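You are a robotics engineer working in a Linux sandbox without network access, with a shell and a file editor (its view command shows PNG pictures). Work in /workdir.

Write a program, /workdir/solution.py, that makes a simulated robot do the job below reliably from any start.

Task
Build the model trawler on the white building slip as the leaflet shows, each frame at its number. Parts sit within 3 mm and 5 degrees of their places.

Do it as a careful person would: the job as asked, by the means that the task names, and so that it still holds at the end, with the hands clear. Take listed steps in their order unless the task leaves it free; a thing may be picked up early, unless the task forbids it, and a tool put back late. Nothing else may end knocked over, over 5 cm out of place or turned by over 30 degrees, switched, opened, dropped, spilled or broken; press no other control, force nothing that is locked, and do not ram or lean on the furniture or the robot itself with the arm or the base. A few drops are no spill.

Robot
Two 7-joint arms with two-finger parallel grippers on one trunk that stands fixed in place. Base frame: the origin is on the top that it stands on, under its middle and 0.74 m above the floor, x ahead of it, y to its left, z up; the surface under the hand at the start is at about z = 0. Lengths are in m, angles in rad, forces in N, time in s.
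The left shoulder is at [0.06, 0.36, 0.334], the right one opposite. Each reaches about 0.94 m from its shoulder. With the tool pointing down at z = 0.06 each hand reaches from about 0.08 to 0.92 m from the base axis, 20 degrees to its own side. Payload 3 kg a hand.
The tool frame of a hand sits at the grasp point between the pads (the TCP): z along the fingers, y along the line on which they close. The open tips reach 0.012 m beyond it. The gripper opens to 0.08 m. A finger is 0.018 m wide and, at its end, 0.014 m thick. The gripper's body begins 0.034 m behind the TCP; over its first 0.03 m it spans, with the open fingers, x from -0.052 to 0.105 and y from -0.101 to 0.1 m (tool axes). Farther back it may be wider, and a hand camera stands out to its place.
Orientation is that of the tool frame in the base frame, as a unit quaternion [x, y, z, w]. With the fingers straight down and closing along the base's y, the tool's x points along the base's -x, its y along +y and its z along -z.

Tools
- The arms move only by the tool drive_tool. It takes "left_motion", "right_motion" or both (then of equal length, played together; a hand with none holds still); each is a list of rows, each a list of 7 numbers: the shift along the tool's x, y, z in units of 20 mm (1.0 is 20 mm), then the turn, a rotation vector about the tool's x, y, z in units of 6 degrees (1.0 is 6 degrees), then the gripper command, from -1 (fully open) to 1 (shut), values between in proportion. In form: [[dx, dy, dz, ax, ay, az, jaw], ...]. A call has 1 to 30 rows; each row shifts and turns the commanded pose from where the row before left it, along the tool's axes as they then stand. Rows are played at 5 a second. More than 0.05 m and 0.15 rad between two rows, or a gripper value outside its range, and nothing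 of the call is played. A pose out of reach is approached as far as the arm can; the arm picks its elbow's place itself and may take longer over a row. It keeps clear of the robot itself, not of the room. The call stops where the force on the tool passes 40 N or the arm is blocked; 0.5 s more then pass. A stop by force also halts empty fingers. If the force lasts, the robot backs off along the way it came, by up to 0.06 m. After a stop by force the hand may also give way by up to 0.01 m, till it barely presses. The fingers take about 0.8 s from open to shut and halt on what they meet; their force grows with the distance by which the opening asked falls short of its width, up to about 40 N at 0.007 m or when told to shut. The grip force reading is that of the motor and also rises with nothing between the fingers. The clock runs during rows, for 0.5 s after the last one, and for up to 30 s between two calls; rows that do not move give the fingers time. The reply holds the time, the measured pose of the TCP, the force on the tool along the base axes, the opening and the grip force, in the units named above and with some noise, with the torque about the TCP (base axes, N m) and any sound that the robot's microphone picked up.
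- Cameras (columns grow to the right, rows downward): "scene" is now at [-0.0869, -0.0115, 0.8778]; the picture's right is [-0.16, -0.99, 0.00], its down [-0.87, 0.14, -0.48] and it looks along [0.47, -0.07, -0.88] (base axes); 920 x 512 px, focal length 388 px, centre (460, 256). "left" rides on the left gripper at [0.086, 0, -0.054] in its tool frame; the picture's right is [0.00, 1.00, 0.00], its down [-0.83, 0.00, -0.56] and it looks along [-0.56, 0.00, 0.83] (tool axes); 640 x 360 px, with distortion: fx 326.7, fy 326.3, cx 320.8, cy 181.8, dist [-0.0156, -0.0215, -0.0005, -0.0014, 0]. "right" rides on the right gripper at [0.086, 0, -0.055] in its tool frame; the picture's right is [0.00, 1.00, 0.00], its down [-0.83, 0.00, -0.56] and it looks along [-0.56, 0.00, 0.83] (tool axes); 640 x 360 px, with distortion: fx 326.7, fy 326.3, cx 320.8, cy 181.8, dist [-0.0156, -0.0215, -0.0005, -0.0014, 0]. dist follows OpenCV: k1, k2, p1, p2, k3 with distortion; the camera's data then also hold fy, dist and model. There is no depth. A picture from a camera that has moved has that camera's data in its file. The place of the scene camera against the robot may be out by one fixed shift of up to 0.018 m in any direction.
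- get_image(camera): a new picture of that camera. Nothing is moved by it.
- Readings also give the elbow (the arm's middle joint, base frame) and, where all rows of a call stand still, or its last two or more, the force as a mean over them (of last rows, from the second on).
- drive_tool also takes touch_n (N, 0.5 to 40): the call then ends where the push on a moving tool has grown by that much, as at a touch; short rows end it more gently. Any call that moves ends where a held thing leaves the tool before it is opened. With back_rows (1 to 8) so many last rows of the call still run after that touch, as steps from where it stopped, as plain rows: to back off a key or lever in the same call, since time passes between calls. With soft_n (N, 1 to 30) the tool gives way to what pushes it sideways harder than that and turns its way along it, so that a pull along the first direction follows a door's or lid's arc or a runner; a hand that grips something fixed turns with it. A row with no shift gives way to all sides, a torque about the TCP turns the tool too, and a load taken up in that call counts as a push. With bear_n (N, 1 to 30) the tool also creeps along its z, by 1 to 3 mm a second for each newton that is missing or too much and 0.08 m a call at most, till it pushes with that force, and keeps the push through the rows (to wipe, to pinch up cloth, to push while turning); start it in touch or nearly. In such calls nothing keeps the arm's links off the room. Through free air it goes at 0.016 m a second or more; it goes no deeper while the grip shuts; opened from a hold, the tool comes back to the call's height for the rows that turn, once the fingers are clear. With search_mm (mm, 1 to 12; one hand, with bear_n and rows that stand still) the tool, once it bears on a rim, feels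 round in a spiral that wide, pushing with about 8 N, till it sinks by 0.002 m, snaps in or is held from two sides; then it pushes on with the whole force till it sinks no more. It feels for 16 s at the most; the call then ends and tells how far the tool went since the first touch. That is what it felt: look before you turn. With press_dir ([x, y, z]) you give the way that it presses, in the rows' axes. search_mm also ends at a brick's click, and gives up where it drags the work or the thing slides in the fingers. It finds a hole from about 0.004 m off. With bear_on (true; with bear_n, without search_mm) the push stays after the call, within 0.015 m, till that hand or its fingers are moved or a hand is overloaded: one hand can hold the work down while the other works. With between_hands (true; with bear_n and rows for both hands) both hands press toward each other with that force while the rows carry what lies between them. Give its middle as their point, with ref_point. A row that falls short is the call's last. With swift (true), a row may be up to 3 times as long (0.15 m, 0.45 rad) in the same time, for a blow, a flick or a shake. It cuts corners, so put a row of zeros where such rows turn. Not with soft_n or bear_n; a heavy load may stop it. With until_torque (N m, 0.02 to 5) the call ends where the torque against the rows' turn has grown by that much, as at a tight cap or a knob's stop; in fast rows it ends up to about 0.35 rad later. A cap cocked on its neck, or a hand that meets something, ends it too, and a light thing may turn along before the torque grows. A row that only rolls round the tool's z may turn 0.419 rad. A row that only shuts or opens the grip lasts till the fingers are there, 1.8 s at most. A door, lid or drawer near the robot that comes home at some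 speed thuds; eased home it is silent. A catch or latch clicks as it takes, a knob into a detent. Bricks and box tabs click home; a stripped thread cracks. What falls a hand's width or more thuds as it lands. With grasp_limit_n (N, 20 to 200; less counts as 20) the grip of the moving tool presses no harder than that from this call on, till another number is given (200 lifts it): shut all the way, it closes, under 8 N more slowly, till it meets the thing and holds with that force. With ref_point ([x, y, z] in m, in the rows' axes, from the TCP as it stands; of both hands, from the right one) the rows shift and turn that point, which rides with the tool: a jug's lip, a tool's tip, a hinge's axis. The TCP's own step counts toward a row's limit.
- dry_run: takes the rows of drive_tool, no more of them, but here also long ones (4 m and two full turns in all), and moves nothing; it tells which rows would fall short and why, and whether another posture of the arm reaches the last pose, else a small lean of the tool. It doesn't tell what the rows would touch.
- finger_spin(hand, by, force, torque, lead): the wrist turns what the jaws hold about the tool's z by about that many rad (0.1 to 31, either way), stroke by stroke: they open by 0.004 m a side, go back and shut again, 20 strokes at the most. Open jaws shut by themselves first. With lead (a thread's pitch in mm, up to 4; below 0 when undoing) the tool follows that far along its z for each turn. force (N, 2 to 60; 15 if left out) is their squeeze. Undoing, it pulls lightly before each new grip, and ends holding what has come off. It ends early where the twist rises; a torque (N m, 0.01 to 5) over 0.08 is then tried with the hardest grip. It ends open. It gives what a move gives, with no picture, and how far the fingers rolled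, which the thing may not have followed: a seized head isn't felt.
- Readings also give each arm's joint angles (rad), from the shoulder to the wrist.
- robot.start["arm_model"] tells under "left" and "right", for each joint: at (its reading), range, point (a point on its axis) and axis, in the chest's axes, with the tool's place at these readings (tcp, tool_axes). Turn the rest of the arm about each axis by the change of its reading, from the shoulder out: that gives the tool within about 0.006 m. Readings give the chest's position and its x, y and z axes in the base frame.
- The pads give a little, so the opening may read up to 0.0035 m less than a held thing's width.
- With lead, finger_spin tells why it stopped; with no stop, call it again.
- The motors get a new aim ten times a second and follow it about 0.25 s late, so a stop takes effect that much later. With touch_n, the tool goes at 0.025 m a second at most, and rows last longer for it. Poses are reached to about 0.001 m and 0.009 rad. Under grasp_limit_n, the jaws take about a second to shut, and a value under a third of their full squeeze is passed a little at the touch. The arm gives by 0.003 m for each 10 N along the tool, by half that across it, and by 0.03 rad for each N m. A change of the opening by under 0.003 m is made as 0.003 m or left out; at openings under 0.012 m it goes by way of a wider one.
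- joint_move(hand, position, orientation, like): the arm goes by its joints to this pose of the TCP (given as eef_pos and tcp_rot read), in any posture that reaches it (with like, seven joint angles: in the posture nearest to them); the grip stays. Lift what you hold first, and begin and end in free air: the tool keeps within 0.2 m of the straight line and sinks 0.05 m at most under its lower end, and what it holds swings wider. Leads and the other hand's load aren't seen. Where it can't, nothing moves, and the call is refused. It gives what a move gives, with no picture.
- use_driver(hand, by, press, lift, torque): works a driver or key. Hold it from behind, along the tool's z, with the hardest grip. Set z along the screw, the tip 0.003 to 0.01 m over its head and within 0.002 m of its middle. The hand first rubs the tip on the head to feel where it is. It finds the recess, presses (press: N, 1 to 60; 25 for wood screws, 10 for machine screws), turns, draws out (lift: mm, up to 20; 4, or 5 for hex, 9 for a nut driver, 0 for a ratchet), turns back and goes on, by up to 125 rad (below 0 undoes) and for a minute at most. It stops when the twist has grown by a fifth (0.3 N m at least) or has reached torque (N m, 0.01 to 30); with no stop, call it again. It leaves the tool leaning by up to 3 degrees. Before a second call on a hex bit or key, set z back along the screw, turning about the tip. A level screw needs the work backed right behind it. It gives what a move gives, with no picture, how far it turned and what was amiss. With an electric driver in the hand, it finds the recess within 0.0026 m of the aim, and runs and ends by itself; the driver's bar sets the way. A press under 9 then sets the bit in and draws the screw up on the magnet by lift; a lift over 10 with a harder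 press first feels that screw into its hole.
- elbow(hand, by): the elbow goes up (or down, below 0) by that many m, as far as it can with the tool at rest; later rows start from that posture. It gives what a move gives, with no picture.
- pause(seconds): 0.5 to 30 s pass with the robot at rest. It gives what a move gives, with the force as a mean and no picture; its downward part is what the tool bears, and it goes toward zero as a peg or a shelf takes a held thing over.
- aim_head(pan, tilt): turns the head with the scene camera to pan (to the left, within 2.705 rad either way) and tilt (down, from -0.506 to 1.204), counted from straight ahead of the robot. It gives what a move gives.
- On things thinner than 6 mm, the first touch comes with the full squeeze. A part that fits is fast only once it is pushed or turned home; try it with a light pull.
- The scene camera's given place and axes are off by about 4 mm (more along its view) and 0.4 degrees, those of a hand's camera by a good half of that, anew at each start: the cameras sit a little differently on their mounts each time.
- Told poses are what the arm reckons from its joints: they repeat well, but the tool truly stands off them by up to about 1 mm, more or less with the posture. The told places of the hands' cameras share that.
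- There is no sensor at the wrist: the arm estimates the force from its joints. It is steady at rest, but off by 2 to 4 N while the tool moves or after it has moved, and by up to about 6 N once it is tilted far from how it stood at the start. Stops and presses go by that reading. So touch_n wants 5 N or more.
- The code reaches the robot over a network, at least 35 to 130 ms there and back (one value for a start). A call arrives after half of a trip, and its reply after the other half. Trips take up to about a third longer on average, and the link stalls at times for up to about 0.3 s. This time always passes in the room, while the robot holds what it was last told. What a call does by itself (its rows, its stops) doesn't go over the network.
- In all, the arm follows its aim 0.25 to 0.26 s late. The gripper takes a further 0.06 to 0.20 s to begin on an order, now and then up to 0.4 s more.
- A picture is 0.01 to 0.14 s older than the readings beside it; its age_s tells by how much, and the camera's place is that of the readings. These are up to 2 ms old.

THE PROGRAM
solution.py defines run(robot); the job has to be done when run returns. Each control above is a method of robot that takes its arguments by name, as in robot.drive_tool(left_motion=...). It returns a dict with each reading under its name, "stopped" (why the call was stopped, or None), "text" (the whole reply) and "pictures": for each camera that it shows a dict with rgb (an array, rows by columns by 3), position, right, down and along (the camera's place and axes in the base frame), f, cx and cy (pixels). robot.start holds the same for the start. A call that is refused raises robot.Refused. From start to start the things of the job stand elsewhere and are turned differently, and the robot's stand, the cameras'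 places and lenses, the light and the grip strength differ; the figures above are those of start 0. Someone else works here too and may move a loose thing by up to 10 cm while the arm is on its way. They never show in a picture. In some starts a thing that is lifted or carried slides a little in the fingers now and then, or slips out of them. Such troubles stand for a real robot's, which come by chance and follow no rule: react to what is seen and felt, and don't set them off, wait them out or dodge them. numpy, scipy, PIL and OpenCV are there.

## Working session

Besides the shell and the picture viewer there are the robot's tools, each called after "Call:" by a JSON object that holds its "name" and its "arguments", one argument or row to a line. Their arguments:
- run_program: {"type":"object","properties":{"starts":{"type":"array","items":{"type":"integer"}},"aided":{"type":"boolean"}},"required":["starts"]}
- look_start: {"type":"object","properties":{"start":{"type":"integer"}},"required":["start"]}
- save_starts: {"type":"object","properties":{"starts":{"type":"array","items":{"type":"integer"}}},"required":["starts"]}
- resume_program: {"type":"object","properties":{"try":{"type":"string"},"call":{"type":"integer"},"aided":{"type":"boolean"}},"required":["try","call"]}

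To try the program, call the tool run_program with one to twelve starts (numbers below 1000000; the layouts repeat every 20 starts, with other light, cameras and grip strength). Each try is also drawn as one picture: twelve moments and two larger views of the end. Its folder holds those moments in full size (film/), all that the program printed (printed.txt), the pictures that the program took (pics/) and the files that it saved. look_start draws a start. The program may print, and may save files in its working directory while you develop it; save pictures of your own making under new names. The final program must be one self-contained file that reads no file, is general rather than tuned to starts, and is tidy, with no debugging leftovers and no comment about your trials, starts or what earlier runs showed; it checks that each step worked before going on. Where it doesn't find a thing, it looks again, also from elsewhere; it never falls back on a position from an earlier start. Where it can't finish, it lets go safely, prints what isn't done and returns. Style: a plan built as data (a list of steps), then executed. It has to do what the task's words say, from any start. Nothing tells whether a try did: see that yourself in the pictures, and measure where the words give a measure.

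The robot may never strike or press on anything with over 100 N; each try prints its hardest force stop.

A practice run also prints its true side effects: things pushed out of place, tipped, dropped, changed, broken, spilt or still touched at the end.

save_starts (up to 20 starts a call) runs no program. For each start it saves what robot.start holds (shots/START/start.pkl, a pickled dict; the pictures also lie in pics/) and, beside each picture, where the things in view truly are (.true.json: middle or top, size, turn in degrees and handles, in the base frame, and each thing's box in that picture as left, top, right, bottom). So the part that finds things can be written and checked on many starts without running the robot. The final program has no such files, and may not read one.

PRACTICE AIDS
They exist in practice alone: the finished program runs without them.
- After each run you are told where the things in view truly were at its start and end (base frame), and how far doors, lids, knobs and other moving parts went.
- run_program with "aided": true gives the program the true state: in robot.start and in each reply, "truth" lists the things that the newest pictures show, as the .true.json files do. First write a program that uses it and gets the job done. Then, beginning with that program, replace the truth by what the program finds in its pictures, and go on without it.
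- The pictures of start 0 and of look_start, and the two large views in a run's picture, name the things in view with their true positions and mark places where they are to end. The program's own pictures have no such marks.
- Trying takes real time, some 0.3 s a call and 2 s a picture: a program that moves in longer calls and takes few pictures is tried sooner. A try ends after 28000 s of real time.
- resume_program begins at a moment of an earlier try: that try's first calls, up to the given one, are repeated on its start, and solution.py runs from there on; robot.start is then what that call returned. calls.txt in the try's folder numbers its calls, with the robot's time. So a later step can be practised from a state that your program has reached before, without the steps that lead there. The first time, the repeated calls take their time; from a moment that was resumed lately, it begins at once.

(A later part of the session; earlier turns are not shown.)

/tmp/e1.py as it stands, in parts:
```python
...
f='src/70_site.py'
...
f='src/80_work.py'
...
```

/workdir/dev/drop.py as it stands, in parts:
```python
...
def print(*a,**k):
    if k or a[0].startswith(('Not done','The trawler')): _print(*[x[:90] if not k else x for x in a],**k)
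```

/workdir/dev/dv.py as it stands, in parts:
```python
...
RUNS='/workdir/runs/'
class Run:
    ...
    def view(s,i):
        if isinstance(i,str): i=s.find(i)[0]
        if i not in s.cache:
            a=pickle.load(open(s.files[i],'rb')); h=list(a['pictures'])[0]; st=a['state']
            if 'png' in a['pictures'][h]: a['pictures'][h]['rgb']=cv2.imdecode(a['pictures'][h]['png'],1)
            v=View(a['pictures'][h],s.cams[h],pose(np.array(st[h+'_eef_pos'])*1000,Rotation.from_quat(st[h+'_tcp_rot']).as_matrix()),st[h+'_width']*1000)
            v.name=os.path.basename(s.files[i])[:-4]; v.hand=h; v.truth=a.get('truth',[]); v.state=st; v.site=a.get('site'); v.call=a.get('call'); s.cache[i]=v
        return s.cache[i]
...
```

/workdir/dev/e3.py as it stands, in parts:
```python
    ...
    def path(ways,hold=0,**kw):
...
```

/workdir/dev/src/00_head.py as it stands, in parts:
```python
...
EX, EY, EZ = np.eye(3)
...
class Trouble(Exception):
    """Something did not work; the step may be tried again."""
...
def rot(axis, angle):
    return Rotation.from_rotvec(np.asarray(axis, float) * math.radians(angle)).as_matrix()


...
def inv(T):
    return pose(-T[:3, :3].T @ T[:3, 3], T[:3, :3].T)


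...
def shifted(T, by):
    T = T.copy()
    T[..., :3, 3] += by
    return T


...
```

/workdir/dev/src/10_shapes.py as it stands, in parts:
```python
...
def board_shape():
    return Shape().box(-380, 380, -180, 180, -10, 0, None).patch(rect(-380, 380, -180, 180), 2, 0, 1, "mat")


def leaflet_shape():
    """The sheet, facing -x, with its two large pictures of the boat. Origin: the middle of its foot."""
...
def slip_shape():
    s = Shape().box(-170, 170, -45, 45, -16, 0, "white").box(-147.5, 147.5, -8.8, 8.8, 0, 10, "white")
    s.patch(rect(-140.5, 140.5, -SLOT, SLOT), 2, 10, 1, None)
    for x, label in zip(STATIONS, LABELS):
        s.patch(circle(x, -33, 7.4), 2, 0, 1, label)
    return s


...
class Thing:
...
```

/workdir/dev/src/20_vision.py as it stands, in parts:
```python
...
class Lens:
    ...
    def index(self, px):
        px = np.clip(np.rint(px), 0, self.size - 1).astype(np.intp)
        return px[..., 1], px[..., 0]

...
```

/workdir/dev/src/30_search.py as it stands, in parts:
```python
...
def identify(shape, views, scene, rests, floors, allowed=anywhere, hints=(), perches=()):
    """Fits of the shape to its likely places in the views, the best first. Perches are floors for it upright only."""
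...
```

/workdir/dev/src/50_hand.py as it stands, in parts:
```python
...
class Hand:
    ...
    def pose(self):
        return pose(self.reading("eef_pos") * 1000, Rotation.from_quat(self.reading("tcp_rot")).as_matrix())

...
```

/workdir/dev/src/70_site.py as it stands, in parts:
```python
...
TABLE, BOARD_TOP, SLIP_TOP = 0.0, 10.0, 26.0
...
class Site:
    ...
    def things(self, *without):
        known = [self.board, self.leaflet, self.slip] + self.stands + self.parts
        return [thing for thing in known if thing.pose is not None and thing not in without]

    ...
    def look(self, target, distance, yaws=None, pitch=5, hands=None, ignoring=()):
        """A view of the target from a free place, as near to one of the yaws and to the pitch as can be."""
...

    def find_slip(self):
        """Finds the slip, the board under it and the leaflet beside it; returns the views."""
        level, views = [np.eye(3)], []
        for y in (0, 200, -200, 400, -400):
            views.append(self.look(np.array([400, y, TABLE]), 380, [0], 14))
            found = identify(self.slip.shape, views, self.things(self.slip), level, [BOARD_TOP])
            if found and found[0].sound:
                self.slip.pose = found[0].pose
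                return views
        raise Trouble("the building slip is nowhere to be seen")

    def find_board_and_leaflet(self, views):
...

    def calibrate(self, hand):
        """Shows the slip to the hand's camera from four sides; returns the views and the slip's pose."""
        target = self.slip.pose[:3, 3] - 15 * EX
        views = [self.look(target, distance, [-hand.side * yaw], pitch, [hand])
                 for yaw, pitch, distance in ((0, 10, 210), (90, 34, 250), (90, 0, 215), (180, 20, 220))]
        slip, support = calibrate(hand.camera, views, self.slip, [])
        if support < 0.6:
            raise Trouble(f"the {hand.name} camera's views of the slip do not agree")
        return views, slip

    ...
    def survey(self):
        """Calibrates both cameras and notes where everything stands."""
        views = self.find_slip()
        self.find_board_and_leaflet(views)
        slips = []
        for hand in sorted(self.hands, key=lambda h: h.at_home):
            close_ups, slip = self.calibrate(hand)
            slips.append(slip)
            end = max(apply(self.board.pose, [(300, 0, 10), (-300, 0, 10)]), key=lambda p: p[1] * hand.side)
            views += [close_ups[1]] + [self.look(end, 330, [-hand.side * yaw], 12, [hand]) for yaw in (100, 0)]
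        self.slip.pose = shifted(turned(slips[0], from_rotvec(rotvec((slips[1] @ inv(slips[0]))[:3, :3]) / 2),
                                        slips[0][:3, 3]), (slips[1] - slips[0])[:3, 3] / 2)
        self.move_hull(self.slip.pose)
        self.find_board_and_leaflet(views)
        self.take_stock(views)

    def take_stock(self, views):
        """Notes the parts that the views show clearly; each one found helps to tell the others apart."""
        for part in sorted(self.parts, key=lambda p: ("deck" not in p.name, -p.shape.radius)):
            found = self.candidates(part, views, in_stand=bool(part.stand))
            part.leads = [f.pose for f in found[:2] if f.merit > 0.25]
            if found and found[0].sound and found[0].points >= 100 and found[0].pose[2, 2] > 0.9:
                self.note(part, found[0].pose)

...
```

```bash
cd /workdir/dev; cat src/10_shapes.py; cat dv.py; grep -h "IDENT leaflet" ../runs/033_*/log.txt ../runs/028_*/log.txt ../runs/026_*/log.txt | tr -s ' ' | cut -c1-80 | awk '{print $6,$7,$8,$9,$10,$11,$12,$13,$14}' | sort | head -12
```

```text
# ------------------------------------------------------------------ shapes

# A paint's tints (log red/green, log blue/green) run from pale to full, with a scatter around that line.
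# Its log brightness against white lies between the last two numbers.
PAINTS = {
    "mat": ((-0.22, 0.18), (-0.30, 0.22), 0.025, -1.5, -0.5),
    "white": ((0.01, -0.04), (-0.01, 0.03), 0.025, -0.8, 0.1),
    "wood": ((0.09, -0.15), (0.16, -0.33), 0.025, -1.6, -0.1),
    "deck": ((0.17, -0.22), (0.24, -0.38), 0.025, -1.5, -0.3),
    "brown": ((0.17, -0.01), (0.42, -0.24), 0.035, -2.2, -0.5),
    "spar": ((0.27, -0.31), (0.38, -0.54), 0.030, -1.5, -0.8),
    "navy": ((-0.30, 0.21), (-0.52, 0.29), 0.025, -1.7, -0.7),
    "brass": ((0.14, -0.40), (0.22, -0.78), 0.030, -1.3, -0.2),
    "glass": ((-0.03, 0.02), (-0.20, 0.16), 0.025, -1.6, -1.0),
    "door": ((0.08, -0.06), (0.20, -0.14), 0.025, -1.8, -1.1),
    "black": ((0.00, 0.00), (-0.04, 0.06), 0.025, -2.2, -0.9),
    "red": ((0.30, 0.00), (1.05, -0.11), 0.035, -1.3, -0.3),
    "orange": ((0.26, -0.20), (0.50, -0.85), 0.045, -1.0, -0.1),
    "yellow": ((0.06, -0.42), (0.12, -1.30), 0.025, -1.3, -0.1),
    "green": ((-0.15, -0.14), (-0.57, -0.60), 0.040, -1.3, -0.3),
    "blue": ((-0.27, 0.28), (-0.64, 0.45), 0.025, -1.1, -0.2),
    "purple": ((0.09, 0.20), (0.40, 0.70), 0.035, -1.1, -0.2),
}
PAINT_NO = {name: i for i, name in enumerate(PAINTS)}
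UNKNOWN = PAINT_NO[None] = len(PAINTS)
LABELS = ("red", "orange", "yellow", "green", "blue", "purple", "black")


def rect(a0, a1, b0, b1):
    return [(a0, b0), (a1, b0), (a1, b1), (a0, b1)]


def circle(a, b, radius, n=16):
    return [(a + radius * math.cos(t), b + radius * math.sin(t)) for t in np.arange(n) * 2 * math.pi / n]


def mirrored(half, axis):
    """Closes an outline of which one half is given."""
    half = np.array(half, float)
    other = half[::-1].copy()
    other[:, axis] *= -1
    return np.vstack([half, other])


def lifted(outline, axis, level):
    return np.insert(np.array(outline, float), axis, level, axis=1)


def area_vector(corners):
    return np.cross(corners, np.roll(corners, -1, 0)).sum(0) / 2


class Shape:
    """A rigid thing as painted flat faces with their edges."""

    def __init__(self):
        self.faces, self.edges, self.solid = [], [], []

    def _face(self, corners, outward, paint, solid):
        normal = unit(area_vector(corners))
        self.faces.append((corners, normal * np.sign(normal @ outward), PAINT_NO[paint]))
        self.solid.append(solid)
        return len(self.faces) - 1

    def loft(self, low, high, paint):
        """The solid between two outlines with matching corners."""
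        up = unit(area_vector(low))
        if up @ (high[0] - low[0]) < 0:
            low, high, up = low[::-1], high[::-1], -up
        bottom, top = self._face(low, -up, paint, True), self._face(high, up, paint, True)
        pairs = list(zip(range(len(low)), np.roll(range(len(low)), -1)))
        sides = [self._face(np.array([low[i], low[j], high[j], high[i]]),
                            np.cross(low[j] - low[i], up), paint, True) for i, j in pairs]
        for i, j in pairs:
            self.edges += [(low[i], low[j], bottom, sides[i]), (high[i], high[j], top, sides[i]),
                           (low[j], high[j], sides[i], sides[j])]
        return self

    def prism(self, outline, axis, low, high, paint):
        return self.loft(lifted(outline, axis, low), lifted(outline, axis, high), paint)

    def box(self, x0, x1, y0, y1, z0, z1, paint):
        return self.prism(rect(x0, x1, y0, y1), 2, z0, z1, paint)

    def patch(self, outline, axis, level, side, paint):
        """A sticker, window or hole on a face that looks along side * axis."""
        corners = lifted(outline, axis, level + 0.05 * side)
        face = self._face(corners, side * np.eye(3)[axis], paint, False)
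        self.edges += [(a, b, face, face) for a, b in zip(corners, np.roll(corners, -1, 0))]
        return self

    @cached_property
    def table(self):
        """Corners, each face's first corner, normals, edge ends, edge faces and which edges are sharp."""
        corners = np.vstack([f[0] for f in self.faces])
        starts = np.cumsum([0] + [len(f[0]) for f in self.faces])
        normals = np.array([f[1] for f in self.faces])
        ends = np.array([e[:2] for e in self.edges])
        sides = np.array([e[2:] for e in self.edges])
        sharp = (sides[:, 0] == sides[:, 1]) | ((normals[sides[:, 0]] * normals[sides[:, 1]]).sum(1) < 0.75)
        return corners, starts, normals, ends, sides, sharp

    @cached_property
    def outline(self):
        """Points along the solid's edges."""
        points = np.vstack([a + np.linspace(0, 1, 2 + int(np.linalg.norm(b - a) / 6))[:, None] * (b - a)
                            for a, b, face, _ in self.edges if self.solid[face]])
        return points[np.unique(np.floor(points / 3.9), axis=0, return_index=True)[1]]

    @cached_property
    def skin(self):
        """Points along the solid's edges and over its faces."""
        points = [self.outline]
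        for corners, normal, _ in itertools.compress(self.faces, self.solid):
            grid = grid_over(corners, normal, 1 + int(np.linalg.norm(area_vector(corners)) / 50))
            points.append(grid[lies_on(grid, corners, normal)])
        return np.vstack(points)

    @cached_property
    def middle(self):
        return (self.outline.min(0) + self.outline.max(0)) / 2

    @cached_property
    def balance(self):
        """The centroid of the surface, which lies close to the centre of mass."""
        fans = np.array([(normal @ np.cross(a - corners[0], b - corners[0]) * np.sign(normal @ area_vector(corners)),
                          *(corners[0] + a + b) / 3)
                         for corners, normal, _ in itertools.compress(self.faces, self.solid)
                         for a, b in zip(corners[1:], corners[2:])])
        return np.average(fans[:, 1:], axis=0, weights=fans[:, 0])

    @cached_property
    def radius(self):
        return np.linalg.norm(self.outline - self.middle, axis=1).max()

    @cached_property
    def dabs(self):
        """Sample points of the painted surface with normals, paints and weights; small faces and rare paints count more."""
        rows = []
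        for i, (corners, normal, paint) in enumerate(self.faces):
            area = np.linalg.norm(area_vector(corners))
            if paint == UNKNOWN or area < 1:
                continue
            points = grid_over(corners, normal)
            points = points[lies_on(points, corners, normal)]
            share = area / max(len(points), 1)
            for j, (other, other_normal, _) in enumerate(self.faces):
                if j != i and (self.solid[i] or j > i and not self.solid[j]) and abs(normal @ other_normal) > 0.999:
                    points = points[~lies_on(points, other, other_normal)]
            rows += [(*p, *normal, paint, share, share / math.sqrt(max(area, 100))) for p in points]
        rows = np.array(rows)
        paints, areas, chances = rows[:, 6].astype(int), rows[:, 7], rows[:, 8]
        chances /= np.sqrt(np.bincount(paints, chances))[paints]
        weights = areas / chances / np.sqrt(np.bincount(paints, areas))[paints]
        pick = np.searchsorted(np.cumsum(chances) / chances.sum(), (np.arange(180) + 0.5) / 180)
        return rows[pick, :3], rows[pick, 3:6], paints[pick], weights[pick] / weights[pick].sum()


def flat_outline(corners, normal):
    """A face's corners in its own plane, with the plane's axes."""
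    along = unit(corners[1] - corners[0])
    axes = np.array([along, np.cross(normal, along)])
    return ((corners - corners[0]) @ axes.T).astype(np.float32), axes


def grid_over(corners, normal, count=233):
    """Evenly spread points over the rectangle around a face."""
    outline, axes = flat_outline(corners, normal)
    shares = np.c_[(np.arange(count) + 0.5) / count, np.arange(count) * 0.618034 % 1]
    return (outline.min(0) + shares * np.ptp(outline, axis=0)) @ axes + corners[0]


def lies_on(points, corners, normal):
    outline, axes = flat_outline(corners, normal)
    on = np.abs((points - corners[0]) @ normal) < 0.2
    on[on] = [cv2.pointPolygonTest(outline, p, False) > 0 for p in ((points[on] - corners[0]) @ axes.T).tolist()]
    return on


STATIONS = [-110 + 40 * k for k in range(7)]
TABS = (-130, -10, 30, 150)
PLUG, HATCH, SOCKET = -50.8, 65.0, 113.3
FUNNEL = -41.4  # from the plug
SHEER = 60.0    # height of the tops of keel, frames and stringers over the slip
PLAY = 0.4      # clearance on each side of a joint
SLOT = 2 + PLAY
FRAMES = ((34, 36, 4.0), (43, 44, 4.0), (50, 48, 4.0), (54, 48, 4.0), (47, 48, 4.0), (38, 48, 3.0), (22, 46, 2.3))


def board_shape():
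    return Shape().box(-380, 380, -180, 180, -10, 0, None).patch(rect(-380, 380, -180, 180), 2, 0, 1, "mat")


def leaflet_shape():
    """The sheet, facing -x, with its two large pictures of the boat. Origin: the middle of its foot."""
    s = Shape().box(0, 3, -210, 210, 0, 300, None)
    s.patch([(-24, 38), (-24, 62), (-45, 71), (-104, 79), (-150, 70), (-196, 50), (-150, 29), (-104, 21), (-45, 28)],
            0, 0, -1, "deck")
    s.patch([(148, 77), (135, 85), (95, 77), (60, 58), (48, 46), (75, 47), (135, 68)], 0, 0, -1, "deck")
    return s.patch(rect(-85, -63, 39, 61), 0, -0.1, -1, "navy").patch(rect(-145, -124, 40, 60), 0, -0.1, -1, "navy")


def slip_shape():
    s = Shape().box(-170, 170, -45, 45, -16, 0, "white").box(-147.5, 147.5, -8.8, 8.8, 0, 10, "white")
    s.patch(rect(-140.5, 140.5, -SLOT, SLOT), 2, 10, 1, None)
    for x, label in zip(STATIONS, LABELS):
        s.patch(circle(x, -33, 7.4), 2, 0, 1, label)
    return s


def keel_shape():
    """Origin: the middle of the top edge."""
    cuts = [(x, [(SLOT, 0), (SLOT, -24), (-SLOT, -24), (-SLOT, 0)]) for x in STATIONS]
    cuts += [(x, [(5, 0), (5, 5.5), (3.5, 7), (-3.5, 7), (-5, 5.5), (-5, 0)]) for x in TABS]
    top = [(x + dx, z) for x, cut in sorted(cuts, reverse=True) for dx, z in cut]
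    outline = [(-140, -60), (140, -60), (140, -48), (160, -30), (175, 0)] + top + [(-140, 0)]
    return Shape().prism(outline, 1, -2, 2, "wood")


def frame_shape(k):
    """Origin: the middle of the top edge."""
    half, height, power = FRAMES[k]
    side = [(half * math.sin(t) ** (2 / power), -height * math.cos(t) ** (2 / power))
            for t in np.radians([3, 10, 22, 35, 48, 60, 72, 83])]
    notch = [(23.9, 0), (23.9, -10), (18.1, -10), (18.1, 0)] if k < 6 else []
    s = Shape().prism(mirrored([(SLOT, -24), (SLOT, -height)] + side + [(half, 0)] + notch, 0), 0, -2, 2, "wood")
    s.patch(rect(-2, 2, -16, 16), 2, 0, 1, LABELS[k])
    for face in (-1, 1):
        s.patch(circle(0, -11, 7.5), 0, 2 * face, face, LABELS[k])
    return s


def stringer_shape():
    """Origin: its centre."""
    return Shape().box(-112.5, 112.5, -2.5, 2.5, -5, 5, "brown")


def deck_shape(half_outline, tabs, origin):
    s = Shape().prism(mirrored(half_outline, 1) - (origin, 0), 2, 0, 4, "deck")
    for x in tabs:
        s.patch(rect(x - origin - 5 - PLAY, x - origin + 5 + PLAY, -SLOT, SLOT), 2, 4, 1, None)
    return s


def aft_deck_shape():
    """Origin: the underside below the plug for the wheelhouse."""
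    s = deck_shape([(-143, 22), (-110, 37), (-70, 45.5), (-30, 52), (9.2, 53.7)], TABS[:2], PLUG)
    s.box(-57.4, 22.8, -20, 20, 4, 18, "white").prism(circle(FUNNEL, 0, 8), 2, 18, 42.5, "navy")
    s.box(-11.8, 11.8, -10, 10, 18, 23.5, "wood")
    return s.loft(lifted(rect(-11.8, 11.8, -10, 10), 2, 23.5), lifted(rect(-10.3, 10.3, -8.5, 8.5), 2, 25), "wood")


def fore_deck_shape():
    """Origin: the underside below the hatch."""
    s = deck_shape([(11, 54.8), (50, 50), (90, 41), (130, 26), (178, 3)], TABS[2:], HATCH)
    s.box(-19, 19, -18, 18, 4, 18.5, "navy").prism(circle(SOCKET - HATCH, 0, 8), 2, 4, 20, "wood")
    return s.patch(circle(SOCKET - HATCH, 0, 5.4), 2, 20, 1, None)


def wheelhouse_shape():
    """Origin: 17 mm above the middle of its foot."""
    s = Shape().box(-18, 18, -18, 18, -17, 13, "white").box(-21, 21, -20, 20, 13, 15.7, "navy")
    s.prism(circle(10, 0, 2.6, 8), 2, 15.7, 20.7, "brass").patch(rect(-12.5, 12.5, -10.5, 10.5), 2, -17, -1, None)
    for y in (-11.2, 0, 11.2):
        s.patch(rect(y - 4.5, y + 4.5, -0.3, 9.5), 0, 18, 1, "glass")
    for side in (-1, 1):
        s.patch(rect(1.2, 14, -0.3, 9.5), 1, 18 * side, side, "glass")
        s.patch(rect(-14, -3, -14, 9.5), 1, 18 * side, side, "door")
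    return s


def mast_shape():
    """Origin: 62 mm above its foot."""
    s = Shape()
    profile = [(-0.5, 4, "spar"), (15.5, 4, "spar"), (16, 5, "spar"), (52, 5, "spar"), (84.5, 3.5, "white"),
               (85, 4.3, "white"), (89, 4.3, "white"), (91.5, 2.2, None)]
    for (z0, r0, paint), (z1, r1, _) in zip(profile, profile[1:]):
        s.loft(lifted(circle(0, 0, r0), 2, z0 - 62), lifted(circle(0, 0, r1), 2, z1 - 62), paint)
    return s


def finger_shape():
    """What the camera sees of the finger on the tool's +y side, its pad at y = 0."""
    s = Shape().box(-9.5, 9.5, 0, 9, -7, 9.5, "black").box(-9.5, 9.5, 9, 14.5, -7, 9.5, None)
    s.loft(lifted(rect(-10, 10, 1, 16), 2, -5), lifted(rect(-11, 11, 1, 27), 2, -22), None)
    return s.box(-11, 11, 1, 28, -36, -22, None)


def blocks(*boxes, paint="wood"):
    s = Shape()
    for box in boxes:
        s.box(*box, paint)
    return s


FINGER = finger_shape()
KEEL_STAND = blocks(*[(x - 10, x + 10, y - 3, y + 3, -60, -46) for x in (-80, 80) for y in (-5.5, 5.5)])
FRAME_STAND = blocks((-12, -SLOT, -2, 2, -50, -10), (SLOT, 12, -2, 2, -50, -10), (-SLOT, SLOT, -2, 2, -50, -24))
STRINGER_STAND = blocks(*[(x - 6, x + 6, y - 2.5, y + 2.5, -10, 1) for x in (-79, 79) for y in (-5.7, 5.7)])
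MAST_STAND = blocks((-11, 11, -11, 11, -62, -48))


@dataclass(eq=False)
class Thing:
    shape: Shape
    pose: np.ndarray = None


def fingers_at(tool, opening):
    return [Thing(FINGER, tool @ pose(R=rot(EZ, turn)) @ pose((0, opening / 2, 0))) for turn in (0, 180)]


"""dev helpers: load the sources, recorded pictures, overlays"""
import glob,pickle,time,os,sys
for f in sorted(glob.glob('/workdir/dev/src/*.py')): exec(compile(open(f).read(),f,'exec'))
from PIL import Image,ImageDraw
from scipy.spatial import cKDTree
np.set_printoptions(precision=2,suppress=True,linewidth=170)
RUNS='/workdir/runs/'
class Run:
    def __init__(s,name,cams=None):
        s.name=name; s.files=sorted(glob.glob(RUNS+name+'/[0-9]*.pkl')); s.cams=cams or {'left':Camera(),'right':Camera()}; s.cache={}
    def find(s,pat): return [i for i,f in enumerate(s.files) if pat in os.path.basename(f)]
    def view(s,i):
        if isinstance(i,str): i=s.find(i)[0]
        if i not in s.cache:
            a=pickle.load(open(s.files[i],'rb')); h=list(a['pictures'])[0]; st=a['state']
            if 'png' in a['pictures'][h]: a['pictures'][h]['rgb']=cv2.imdecode(a['pictures'][h]['png'],1)
            v=View(a['pictures'][h],s.cams[h],pose(np.array(st[h+'_eef_pos'])*1000,Rotation.from_quat(st[h+'_tcp_rot']).as_matrix()),st[h+'_width']*1000)
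            v.name=os.path.basename(s.files[i])[:-4]; v.hand=h; v.truth=a.get('truth',[]); v.state=st; v.site=a.get('site'); v.call=a.get('call'); s.cache[i]=v
        return s.cache[i]
def overlay(v,things,scene=(),scale=3,crop=True,pad=25,gamma=0.7,size=None):
    L=v.render(list(scene)+list(things)); pts=np.concatenate([v.pixels(v.edge_points(t,L)[0]) for t in things])
    lo,hi=np.array([0,0]),v.size
    if crop is True and len(pts): lo=np.maximum(pts.min(0)-pad,0).astype(int); hi=np.minimum(pts.max(0)+pad,v.size).astype(int)
    elif crop is not True and crop: lo,hi=np.array(crop[:2]),np.array(crop[2:])
    if size: scale=min(size[0]/(hi-lo)[0],size[1]/(hi-lo)[1])
    im=((v.rgb[lo[1]:hi[1],lo[0]:hi[0]]/255)**gamma*255).astype(np.uint8)
    I=Image.fromarray(im).resize(tuple(((hi-lo)*scale).astype(int)),Image.BICUBIC); d=ImageDraw.Draw(I)
    for x,y in (pts-lo+0.5)*scale: d.ellipse([x-0.9,y-0.9,x+0.9,y+0.9],fill=(255,0,255))
    I=I.rotate(180); ImageDraw.Draw(I).text((2,2),getattr(v,'name',''),fill=(255,255,0)); return I
def stack(ims,out='/workdir/dev/a.png',cols=2):
    rows=[ims[i:i+cols] for i in range(0,len(ims),cols)]
    W=Image.new('RGB',(max(sum(i.width for i in r) for r in rows),sum(max(i.height for i in r) for r in rows))); y=0
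    for r in rows:
        x=0
        for i in r: W.paste(i,(x,y)); x+=i.width
        y+=max(i.height for i in r)
    W.save(out)
BOAT=rot(EZ,-90)
YCS={'start0':0,'start1':0,'start2':100,'start3':100,'start5':100,'start7':100,'start9':100,'start13':-100,'start15':-50}
def calib(r,say=False):
    yc=r.yc=YCS[r.name.split('_')[1]]; r.slip={}; f='/workdir/dev/cal_'+r.name+'.pk'
    for h in r.cams:
        vs=[r.view(i) for i in (r.find(h+'_over')+r.find(h+'_cal'))[:8]]
        if os.path.exists(f) and not say: r.cams[h].offset,r.slip[h]=pickle.load(open(f,'rb'))[h]; continue
        t=time.time(); r.slip[h],s=calibrate(r.cams[h],vs,Thing(slip_shape(),pose((357,yc,26),BOAT)),[])
        o=r.cams[h].offset; print(r.name,h,o[:3,3],np.radians(rotvec(o[:3,:3]))*1000,'slip',r.slip[h][:3,3],rotvec(r.slip[h][:3,:3]@BOAT.T),round(s,2),r.cams[h].cast,round(time.time()-t,1))
    pickle.dump({h:(r.cams[h].offset,r.slip[h]) for h in r.cams},open(f,'wb'))
    r.cache.clear(); return r

def nominal(S):
    """parts at their start places, from the slip pose S"""
    def at(x,y,z,yaw=-90): return S@inv(pose((357.35,0,26),BOAT))@pose((357.35+x,y,z),rot(EZ,yaw))
    P={'slip':Thing(slip_shape(),S),'keel':Thing(keel_shape(),at(-88,0,70))}
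    for k,(x,y) in {1:(0,260),2:(-60,-280),3:(120,260),4:(60,-280),5:(-60,260),6:(0,-280),7:(60,260)}.items(): P['f%d'%k]=Thing(frame_shape(k-1),at(x,y,60,0))
    P['s0']=Thing(stringer_shape(),at(-140,-145,20)); P['s1']=Thing(stringer_shape(),at(-140,125,20))
    P['aft']=Thing(aft_deck_shape(),at(118,73.8,10)); P['fore']=Thing(fore_deck_shape(),at(118,-79.7,10)); P['mast']=Thing(mast_shape(),at(130,-325,72))
    return P
def others(P,*n): return [t for k,t in P.items() if k not in n]
def edge_cost(v,things,under):
    L=v.render(things,under)
    p,a,pa,pb=(np.concatenate(x) for x in zip(*(v.edge_points(t,L) for t in things)))
    if len(p)<3: return np.zeros(0)
    sl,sc=v.profiles(v.pixels(p),a,pa,pb,4)
    pk=np.pad((sl[:,1:-1]>=sl[:,:-2])&(sl[:,1:-1]>sl[:,2:]),((0,0),(1,1))); pl=np.arange(sl.shape[1])/2-4
    k=np.clip((sc*pk/(1+(pl/1.5)**2)).argmax(1),1,len(pl)-2); r=np.arange(len(k))
    f=pl[k]+np.clip((sl[r,k+1]-sl[r,k-1])/(4*(2*sl[r,k]-sl[r,k-1]-sl[r,k+1])+1e-9),-.3,.3)
    return np.minimum(1,3*sc[r,k])*pk[r,k]/(1+(f/1.0)**2)
def tune(make,x,cases,steps=(1,0.5,0.25),spread=(1.5,1.5,0.3,0.2,0.2,1.5),free=None):
    """cases: [pose, views, scene]"""
    x=dict(x); U=[[v.render(c[2]) for v in c[1]] for c in cases]
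    def val(x):
        s=make(**x); return np.concatenate([edge_cost(v,[Thing(s,c[0])],u) for c,us in zip(cases,U) for v,u in zip(c[1],us)]).mean()
    for st in steps:
        if spread:
            for c in cases: c[0]=fit([Thing(make(**x),c[0])],c[1],c[2],c[0],spread,(5,3)).pose
        b=val(x)
        for k in free or x:
            for d in (st,-st):
                ok=False
                while True:
                    y=dict(x); y[k]+=d; c=val(y)
                    if c>b+2e-4: x,b,ok=y,c,True
                    else: break
                if ok: break
        print(round(b,3),x)
    return x
ALL=['004_start0','006_start3','007_start1','009_start2','009_start5','009_start7','009_start9','009_start13','009_start15']
def stands(P):
    return {'st_'+k:Thing({'k':KEEL_STAND,'f':FRAME_STAND,'s':STRINGER_STAND,'m':MAST_STAND}[k[0]],t.pose) for k,t in P.items() if k not in('slip','aft','fore','wh')}
import json
def true_wh(n):
    t=[t for c in('scene','right','left') for t in json.load(open(f'/workdir/shots/{n%20}/pics/000_{c}.true.json'))['things'] if 'wheelhouse' in t['name']]
    return t[0] if t else None
def say(T): return f"{T[:3,3].round(1)} yaw {math.degrees(math.atan2(T[1,0],T[0,0])):.1f} tilt {math.degrees(math.acos(min(1,T[2,2]))):.1f}"
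def err(shape,A,B): return cKDTree(apply(A,shape.table[0])).query(apply(B,shape.table[0]))[0].max()
class _Rob:
    def __init__(s,n): s.start=pickle.load(open(f'/workdir/shots/{n%20}/start.pkl','rb'))
def restore(s,d):
    for t,T in zip((s.board,s.leaflet,s.slip),d['poses']): t.pose=T
    s.hull=d['hull']; s.stands=[Thing(s.parts[i].stand,T) for i,T in d['stands']]
    for p,v in zip(s.parts,d['parts']): vars(p).update(v)
    for h,v in zip(s.hands,d['hands']):
        h.camera.offset,h.camera.casts,h.aim,h.asked,h.held,h.width=v['offset'],list(v['casts']),v['aim'],v['asked'],v['held'],v['width']; h.load=None if v['load'] is None else s.parts[v['load']]
_SITE={}
def at(run,*ns):
    """site as it was at the last of the pictures, and their views"""
    n=int(run.split('start')[1])
    if n not in _SITE: _SITE[n]=Site(_Rob(n))
    s=_SITE[n]; r=Run(run); a=pickle.load(open(r.files[ns[-1]],'rb')); restore(s,a['site']); s.hands[0].rig.readings=a['state']
    r.cams={h.name:h.camera for h in s.hands}
    return s,[r.view(i) for i in ns]
def part(s,name): return next(p for p in s.parts if name in p.name)
def raw(v): 
    I=Image.fromarray(((v.rgb/255)**0.8*255).astype(np.uint8)).rotate(180); ImageDraw.Draw(I).text((2,2),v.name,fill=(255,255,0)); return I
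def truth_of(v,p):
    key=p.name.split()[0 if 'frame' in p.name or 'deck' in p.name else -1]
    return [t for t in v.truth if key in t['name']]
def sheet(cases,cols=3,half=(105,70),scale=2):
    """cases: (run, snap, place or None, part name): crops around the place"""
    ims=[]
    for run,n,place,name in cases:
        s,(v,)=at(run,n); p=part(s,name); place=apply(p.pose,p.shape.middle) if place is None else np.array(place,float)
        k=2 if name in('keel','stringer') or 'stringer' in name or 'deck' in name else 1; h=np.array(half)*k
        c=np.clip(v.pixels(apply(inv(v.pose),place)),h,v.size-h).astype(int); v.name=run[-2:]+' '+v.name
        ims.append(overlay(v,[p],s.things(p),scale=scale/k,crop=(*(c-h),*(c+h))))
    stack(ims,cols=cols)
def pview(run,call,s,opening=80):
    """a view from an unaided run's pics folder; s: a site restored from a dev run of the same start"""
    f=glob.glob(f'{RUNS}{run}/pics/{call:03d}_*.png')[0]; h=next(h for h in s.hands if h.name in os.path.basename(f))
    p=json.load(open(f[:-4]+'.json')); p['rgb']=np.array(Image.open(f).convert('RGB'))
    st=pickle.load(open(f"/workdir/shots/{int(run.split('start')[1])%20}/start.pkl",'rb'))
    told=lambda q:pose(np.array(q['position'])*1000,Rotation.from_matrix(np.array([q[k] for k in('right','down','along')],float).T).as_matrix())
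    H=pose(np.array(st[h.name+'_eef_pos'])*1000,Rotation.from_quat(st[h.name+'_tcp_rot']).as_matrix())
    v=View(p,h.camera,told(p)@inv(inv(H)@told(st['pictures'][h.name])),opening); v.name=os.path.basename(f)[:-4]; return v
s0.36 m0.73 n178 [ 604.1 -165.2 1.4] yaw -104.5
s0.45 m0.75 n850 [ 545.7 -145.8 1.3] yaw 1.2
s0.45 m0.76 n867 [545. -69.5 1.3] yaw 1.1 tilt
s0.45 m0.80 n738 [540.5 105.6 1.4] yaw 3.3 tilt
s0.47 m0.76 n777 [545.2 20.1 1.3] yaw 0.6 tilt
s0.48 m0.73 n145 [540.4 -67.2 1.4] yaw 5.8 tilt
s0.48 m0.80 n892 [ 547. -146. 1.4] yaw 1.2
s0.49 m0.77 n689 [543.8 90.1 1.4] yaw -0.2 tilt
s0.50 m0.77 n766 [542.6 39.6 1.3] yaw 0.1 tilt
s0.51 m0.71 n615 [543.8 18.1 1.4] yaw 0.1 tilt
s0.51 m0.79 n933 [551.5 97.9 1.5] yaw 0.1 tilt
s0.51 m0.80 n929 [551.6 97.6 1.6] yaw 0.0 tilt
```

```bash
cd /workdir/dev; export OMP_NUM_THREADS=1 OPENBLAS_NUM_THREADS=1; cat > g1.py <<'E'
exec(open('/workdir/dev/dv.py').read())
runs=[os.path.basename(os.path.dirname(f)) for f in sorted(glob.glob(RUNS+'0[123]*/000_*find_slip.pkl'))]
print(len(runs))
for run in runs[int(sys.argv[1])::2]:
    try: r=Run(run); v=r.view(0)
    except Exception as e: print(run,e); continue
    slip=Thing(slip_shape()); f=identify(slip.shape,[v],[],[np.eye(3)],[10])
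    if not f or not f[0].sound: print(run,'no slip'); continue
    slip.pose=f[0].pose
    off=lambda g:(np.abs((inv(slip.pose)@g)[:,:2,3])>(360,160)).any(1)
    b=identify(board_shape(),[v],[slip],[np.eye(3)],[0],hints=[shifted(slip.pose,-16*EZ)])[0]
    out=f"{run[:14]:14} B s{b.support:.2f} {(b.pose-slip.pose)[:2,3].round()}"
    bad=not b.sound
    for sc in ([slip],[slip,Thing(board_shape(),b.pose)]):
        l=identify(leaflet_shape(),[v],sc,[rot(EY,28)],[0],off)
        out+=f" | L s{l[0].support:.2f} {(l[0].pose-slip.pose)[:2,3].round()} {math.degrees(math.atan2(l[0].pose[1,0],l[0].pose[0,0])):.0f}" if l else ' | none'
        bad|=not l or not l[0].sound or abs(l[0].pose[0,3]-slip.pose[0,3]-188)>12
    print(out if bad or abs((b.pose-slip.pose)[1,3]+10)>25 else run+' ok',flush=True)
E
(python3 g1.py 0 > o0 & python3 g1.py 1 > o1; wait); cat o0 o1 | grep -vc " ok"; cat o0 o1 | grep -c " ok"; cat o0 o1 | grep -v " ok"
```

```text
23
49
70
011_start1     B s0.60 [ 1. 30.] | L s0.67 [187. -10.] -0 | L s0.63 [188. -10.] -1
013_start0     B s0.69 [-0. 27.] | L s0.55 [188.  -2.] 1 | L s0.53 [189.  -2.] 0
013_start15    B s0.21 [-13.  23.] | L s0.51 [188.  -8.] -0 | L s0.52 [188.  -8.] 0
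014_start0     B s0.41 [-34. -26.] | L s0.54 [188.  -2.] 1 | L s0.55 [188.  -2.] 1
014_start13    B s0.97 [  0. -10.] | L s0.51 [187.  32.] 0 | L s0.40 [184.  30.] 5
015_start20    B s0.31 [ -8. -17.] | L s0.58 [186.  -2.] 1 | L s0.56 [187.  -2.] 1
015_start28    B s0.20 [-87.  29.] | L s0.73 [185.  -7.] 0 | L s0.73 [185.  -7.] 0
015_start38    B s0.61 [ 1. 28.] | L s0.63 [188.  -8.] 0 | L s0.58 [188.  -8.] 0
016_start40    B s0.29 [ -8. -21.] | L s0.59 [189.  -2.] 1 | L s0.57 [189.  -2.] 1
026_start101   B s0.37 [-41. -19.] | L s0.70 [184.  -8.] -0 | L s0.72 [184.  -8.] -0
028_start1018  B s0.64 [-0. 32.] | L s0.67 [186.  -9.] -0 | L s0.67 [187.  -9.] -1
033_start205   B s0.28 [-30.  -3.] | L s0.57 [189. -82.] 0 | L s0.58 [189. -82.] 0
033_start216   B s0.30 [-37. -15.] | L s0.62 [187.  -9.] -0 | L s0.63 [187.  -9.] -0
70
013_start13    B s0.96 [  0. -10.] | L s0.50 [187.  32.] 0 | L s0.40 [185.  30.] 5
014_start1     B s0.62 [ 1. 30.] | L s0.65 [188. -10.] -0 | L s0.58 [188. -10.] -0
015_start39    B s0.98 [ 2. -7.] | L s0.65 [192. -53.] 2 | L s0.64 [190. -53.] 3
016_start41    B s0.62 [-1. 30.] | L s0.74 [186.  -9.] 0 | L s0.65 [186.  -9.] -0
028_start1019  B s1.00 [ 1. -8.] | L s0.29 [166.  -6.] -59 | L s0.49 [189. -55.] 3
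033_start1019  B s0.99 [ 1. -7.] | L s0.59 [184. -57.] 6 | L s0.57 [189. -50.] 2
033_start208   B s0.25 [-111.   83.] | L s0.68 [187.  -7.] 1 | L s0.68 [187.  -7.] 1
033_start212   B s0.63 [-0. 30.] | L s0.69 [186.  -9.] -0 | L s0.70 [187.  -9.] -0
```

```bash
cd /workdir/dev; cat ed.py; cp -r src src_old6; python3 - <<'E'
exec(open('/workdir/dev/ed.py').read())
p='/workdir/dev/src/70_site.py'; s=open(p).read()
a=s.index('    def find_slip(self):'); b=s.index('    def calibrate(self, hand):')
s=s[:a]+'''    def spot(self, thing, views, floor, rest=np.eye(3), allowed=anywhere):
        """Keeps the thing's pose if the views show it clearly; tells whether they do."""
        found = identify(thing.shape, views, self.things(thing), [rest], [floor], allowed)
        if not found or not found[0].sound:
            return False
        thing.pose = found[0].pose
        return True

    def spot_leaflet(self, views):
        def off_board(guesses):
            return (np.abs((inv(self.board.pose) @ guesses)[:, :2, 3]) > (360, 160)).any(1)

        return self.spot(self.leaflet, views, TABLE, rot(EY, 28), off_board)

    def find_slip(self):
        """Finds the slip and the leaflet; returns the views. Till it is seen whole, the board is centred under the slip."""
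        views = []
        for y in (0, 200, -200, 400, -400):
            views.append(self.look(np.array([400, y, TABLE]), 380, [0], 14))
            if self.spot(self.slip, views, BOARD_TOP):
                self.board.pose = shifted(self.slip.pose, (BOARD_TOP - SLIP_TOP) * EZ)
                if self.spot_leaflet(views):
                    return views
        raise Trouble("the building slip or the leaflet is nowhere to be seen")

'''+s[b:]
s=s.replace('''        views = self.find_slip()
        self.find_board_and_leaflet(views)
        slips = []
''','''        views, slips = self.find_slip(), []
''')
s=s.replace('''        self.find_board_and_leaflet(views)
        self.take_stock(views)
''','''        if not self.spot(self.board, views, TABLE):
            raise Trouble("the edges of the board cannot be made out")
        self.spot_leaflet(views)
        self.take_stock(views)
''')
s=s.replace('"""Finds the slip and the leaflet; returns the views. Till it is seen whole, the board is centred under the slip."""','"""Finds the slip and the leaflet, and takes the board to lie around the slip; returns the views."""')
open(p,'w').write(s)
E
for r in 033_start213 033_start217; do echo $r; tr -s ' ' < ../runs/$r/log.txt | awk '/STEP wheelhouse/{f=1} f' | grep "FIT hull\|right_hull\|STEP\|TROUBLE" | cut -c1-130; done
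```

```text
def sub(f,a,b,n=1):
    f='/workdir/dev/'+f; s=open(f).read(); assert s.count(a)>=1,(f,a); s=s.replace(a,b) if n==0 else s.replace(a,b,n); open(f,'w').write(s)
def cut(f,a,b,new):
    f='/workdir/dev/'+f; s=open(f).read(); i=s.index(a); j=s.index(b,i) if b else len(s); open(f,'w').write(s[:i]+new+s[j:])
033_start213
#339 t569 === STEP wheelhouse
#367 t611 FIT hull s0.49 m0.80 n1263 d [ 0.06 0.17 -0. -0. 0. 0. ] [ 357.2 -100.3 25.9] yaw -89.9 tilt 0.1
#367 t611 FIT hull s0.63 m0.81 n1263 d [ 0.01 1.13 -0. -0. 0. -0.2 ] [ 358.2 -100.2 25.9] yaw -90.1 tilt 0.1
#367 t611 FIT hull s0.73 m0.84 n1214 d [-0.08 0.37 0. 0. 0. 0.02] [ 357.3 -110.2 10. ] yaw -90.0 tilt 0.0
#367 t611 FIT hull s0.76 m0.84 n1214 d [-0.27 0.49 -0.01 0. 0. 0.06] [ 357.5 -110. 10. ] yaw -89.9 tilt 0.0
#367 t611 FIT hull s0.64 m0.77 n1116 d [ 0.08 0.08 0. -0.67 0.04 -0.02] [357. -99.9 25.8] yaw -89.9 tilt 0.2
#371 t618 FIT hull s0.66 m0.82 n549 d [ 0.14 -0.12 -0.03 -0.11 0.07 -0.08] [ 356.9 -100.3 25.8] yaw -90.0 tilt 0.2
#377 t626 FIT hull s0.62 m0.73 n700 d [ 0.07 0.03 -0.08 -3.07 0.02 -0.07] [ 357.1 -100.3 25.8] yaw -90.0 tilt 3.2
#377 t626 === STEP mast
#381 t631 FIT hull s0.67 m0.63 n1397 d [ 0.15 -0.16 -0. 0. 0. 0.02] [ 356.9 -100.4 25.9] yaw -89.9 tilt 0.1
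#381 t631 FIT hull s0.70 m0.65 n1397 d [ 0.3 -0.32 0.01 0. -0. 0.16] [ 356.7 -100.5 25.9] yaw -89.7 tilt 0.1
#381 t631 FIT hull s0.69 m0.85 n1046 d [-0.06 0.19 0. 0. 0. 0.03] [ 357.2 -110.2 10. ] yaw -90.0 tilt 0.0
#381 t631 FIT hull s0.73 m0.86 n1041 d [-0.35 0.26 0.01 -0. -0. 0.1 ] [ 357.2 -109.9 10.1] yaw -89.9 tilt 0.0
#381 t631 FIT hull s0.68 m0.65 n1384 d [-0.04 0.29 0.04 -0.03 -0.02 0.02] [ 356.6 -100.8 25.9] yaw -89.9 tilt 3.2
#387 t640 FIT hull s0.71 m0.63 n2007 d [ 0.02 -0.1 -0.07 0.31 0.01 -0.07] [ 357.1 -100.3 26. ] yaw -89.9 tilt 2.9
#387 t640 >> right_hull
#415 t679 FIT hull s0.66 m0.67 n2100 d [-0.01 -0.19 -0.07 0.86 0. -0.02] [ 356.6 -100.3 25.8] yaw -89.9 tilt 0.8
#415 t679 >> right_hull
#444 t722 FIT hull s0.68 m0.59 n1993 d [ 0.05 -0.33 -0.06 0.72 0.03 -0.05] [ 357. -100.2 25.8] yaw -89.9 tilt 0.7
#461 t750 FIT hull s0.86 m0.94 n316 d [ 0.06 -0.19 0.09 0.28 0.01 0.01] [ 356.8 -100.3 25.9] yaw -89.9 tilt 0.9
#467 t759 FIT hull s0.72 m0.81 n570 d [ 0.08 -0.5 -0.18 0.79 0.05 -0.01] [ 356.5 -100.3 25.6] yaw -89.9 tilt 0.7
#467 t759 === STEP inspect_boat
#474 t768 FIT hull s0.68 m0.63 n2022 d [ 0.06 -0.43 -0.05 0.12 0.03 -0.01] [ 357. -100.3 25.8] yaw -89.9 tilt 0.8
#474 t768 >> right_hull
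#499 t803 FIT hull s0.69 m0.65 n2035 d [ 0.09 -0.22 -0.07 0.98 0.04 -0.04] [ 357.2 -100.3 25.8] yaw -89.9 tilt 0.9
#499 t803 >> right_hull
#524 t837 FIT hull s0.66 m0.66 n2028 d [ 0.07 -0.25 -0.05 1.21 0.04 -0.02] [ 357.3 -100.3 25.8] yaw -89.9 tilt 1.1
#524 t837 >> right_hull
#549 t873 FIT hull s0.66 m0.63 n2037 d [ 0.07 -0.26 -0.06 1.24 0.03 -0.04] [ 357.2 -100.4 25.8] yaw -89.9 tilt 1.2
#549 t873 >> right_hull
#567 t899 !!TROUBLE the hull keeps leaning
#567 t899 === STEP inspect_boat
#574 t908 FIT hull s0.66 m0.64 n2054 d [ 0.04 -0.07 -0.05 -1.95 0.03 -0.04] [ 357.5 -100.2 25.8] yaw -89.9 tilt 2.0
#574 t908 >> right_hull
#603 t949 FIT hull s0.67 m0.59 n2100 d [ 0.06 -0.22 -0.07 1.35 0.03 -0.03] [ 356.6 -100.2 25.8] yaw -89.9 tilt 1.3
#603 t949 >> right_hull
#632 t991 FIT hull s0.68 m0.68 n2031 d [ 0.05 -0.29 -0.09 1.39 0.02 -0.04] [ 357. -100.4 25.7] yaw -89.9 tilt 1.3
#632 t991 >> right_hull
#657 t1026 FIT hull s0.67 m0.75 n2032 d [ 0.01 0.16 -0.03 0.78 -0. -0.05] [ 356.7 -100.5 25.8] yaw -89.9 tilt 0.7
#657 t1026 >> right_hull
#675 t1053 !!TROUBLE the hull keeps leaning
#675 t1053 === STEP inspect_boat
#682 t1062 FIT hull s0.65 m0.69 n2100 d [ 0.02 -0.48 -0.07 1.45 0.03 0.01] [ 357.3 -100.4 25.7] yaw -89.9 tilt 1.4
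#682 t1062 >> right_hull
#707 t1098 FIT hull s0.69 m0.70 n2053 d [ 0.02 -0.18 -0.01 -1.7 0.02 -0.03] [ 357.3 -100.3 25.8] yaw -89.9 tilt 1.8
#707 t1098 >> right_hull
#736 t1140 FIT hull s0.64 m0.73 n2100 d [-0.04 -0.26 -0.09 1.85 -0.01 -0.06] [ 356.7 -100.2 25.8] yaw -89.9 tilt 1.8
#736 t1140 >> right_hull
#765 t1182 FIT hull s0.61 m0.75 n2043 d [-0.05 0.27 -0.02 2.21 -0.02 -0. ] [ 357.2 -100.6 25.8] yaw -89.9 tilt 2.1
#765 t1182 >> right_hull
#783 t1210 !!TROUBLE the hull keeps leaning
#783 t1210 === STEP inspect_boat
#790 t1219 FIT hull s0.57 m0.70 n2047 d [-0.02 0.16 -0.02 2.15 -0.01 -0. ] [ 357.1 -100.5 25.8] yaw -89.9 tilt 2.1
#790 t1219 >> right_hull
#815 t1255 FIT hull s0.64 m0.69 n2100 d [-0.05 -0.45 -0.04 -1.53 -0.02 0.01] [ 357.2 -100.3 25.8] yaw -89.9 tilt 1.6
#815 t1255 >> right_hull
#844 t1296 FIT hull s0.67 m0.76 n2100 d [-0.04 -0.25 -0.06 2.13 -0.01 -0.01] [ 356.8 -100.1 25.8] yaw -89.9 tilt 2.1
#844 t1296 >> right_hull
#873 t1337 FIT hull s0.63 m0.71 n2054 d [-0.01 -0.1 0.03 2.31 0.01 -0.03] [ 357.4 -100.3 25.9] yaw -89.9 tilt 2.2
#873 t1337 >> right_hull
#891 t1364 !!TROUBLE the hull keeps leaning
#891 t1364 === STEP inspect_boat
#898 t1373 FIT hull s0.58 m0.70 n2052 d [-0.03 -0.27 0.02 2.22 0.01 -0.05] [ 357.1 -100.2 25.9] yaw -89.9 tilt 2.1
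#898 t1373 >> right_hull
#923 t1409 FIT hull s0.58 m0.74 n2052 d [-0.04 -0.33 0.02 2.6 0. -0.01] [ 357.1 -100.3 25.9] yaw -89.9 tilt 2.5
#923 t1409 >> right_hull
#948 t1446 FIT hull s0.64 m0.73 n2032 d [-0.04 -0.16 -0. 0.11 -0. -0.07] [ 357.2 -100.2 25.9] yaw -89.9 tilt 0.1
#948 t1446 FIT hull s0.63 m0.73 n2027 d [-0.04 -0.18 -0.01 -0.01 -0. -0.07] [ 357.2 -100.2 25.8] yaw -89.9 tilt 0.1
#948 t1446 FIT hull s0.64 m0.73 n2030 d [-0.04 -0.2 -0.01 -0.02 -0.01 -0.05] [ 357.2 -100.2 25.8] yaw -89.9 tilt 0.1
#948 t1446 === STEP clear_hands
033_start217
#344 t561 === STEP wheelhouse
#364 t588 FIT hull s0.47 m0.63 n583 d [ 0.08 -0.26 -0.13 -0.32 0.02 0.05] [356.8 99.7 25.7] yaw -90.0 tilt 0.6
#370 t596 FIT hull s0.48 m0.81 n700 d [ 0.07 -0.17 -0.1 0.49 0.02 -0.02] [356.9 99.7 25.8] yaw -90.1 tilt 0.4
#370 t596 === STEP mast
#387 t621 FIT hull s0.82 m0.90 n423 d [ 0.12 -0.2 -0.14 0.22 0.08 -0.05] [357.1 99.6 25.6] yaw -90.2 tilt 0.6
#393 t630 FIT hull s0.67 m0.66 n700 d [ 0.09 -0.37 -0.13 0.69 0.07 -0.13] [357. 99.7 25.6] yaw -90.2 tilt 0.6
#393 t630 === STEP inspect_boat
#400 t638 FIT hull s0.68 m0.67 n2050 d [ 0. -0.21 -0.08 0.09 0.02 -0.05] [356.5 99.6 25.8] yaw -90.1 tilt 0.7
#400 t638 >> right_hull
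#425 t674 FIT hull s0.60 m0.69 n2045 d [ 0.03 0.01 -0.14 0.8 0.03 -0.02] [356.8 99.6 25.8] yaw -90.1 tilt 0.7
#425 t674 >> right_hull
#450 t710 FIT hull s0.64 m0.61 n2046 d [ 0.04 -0. -0.15 0.78 0.04 -0.02] [356.7 99.7 25.7] yaw -90.2 tilt 0.7
#450 t710 >> right_hull
#475 t743 FIT hull s0.65 m0.59 n2053 d [ 0.02 -0.09 -0.17 0.97 0.02 -0.06] [356.5 99.4 25.7] yaw -90.1 tilt 0.9
#475 t743 >> right_hull
#493 t770 !!TROUBLE the hull keeps leaning
#493 t770 === STEP inspect_boat
#500 t780 FIT hull s0.62 m0.60 n2062 d [ 0.05 0.09 -0.17 1.27 0.05 -0.05] [357. 99.6 25.8] yaw -90.1 tilt 1.2
#500 t780 >> right_hull
#525 t815 FIT hull s0.62 m0.61 n2073 d [ 0.07 0.19 -0.17 -2.18 0.06 -0.06] [356.9 99.6 25.7] yaw -90.2 tilt 2.2
#525 t815 >> right_hull
#550 t849 FIT hull s0.62 m0.62 n2050 d [ 0.05 0.08 -0.17 0.71 0.04 -0.05] [356.9 99.4 25.8] yaw -90.2 tilt 0.6
#550 t849 FIT hull s0.61 m0.62 n2056 d [ 0.05 0.06 -0.15 0.01 0.04 -0.04] [356.9 99.4 25.8] yaw -90.2 tilt 0.7
#550 t849 FIT hull s0.61 m0.62 n2052 d [ 0.05 0.08 -0.16 -0.01 0.04 -0.05] [356.9 99.4 25.8] yaw -90.2 tilt 0.7
#550 t849 === STEP clear_hands
```

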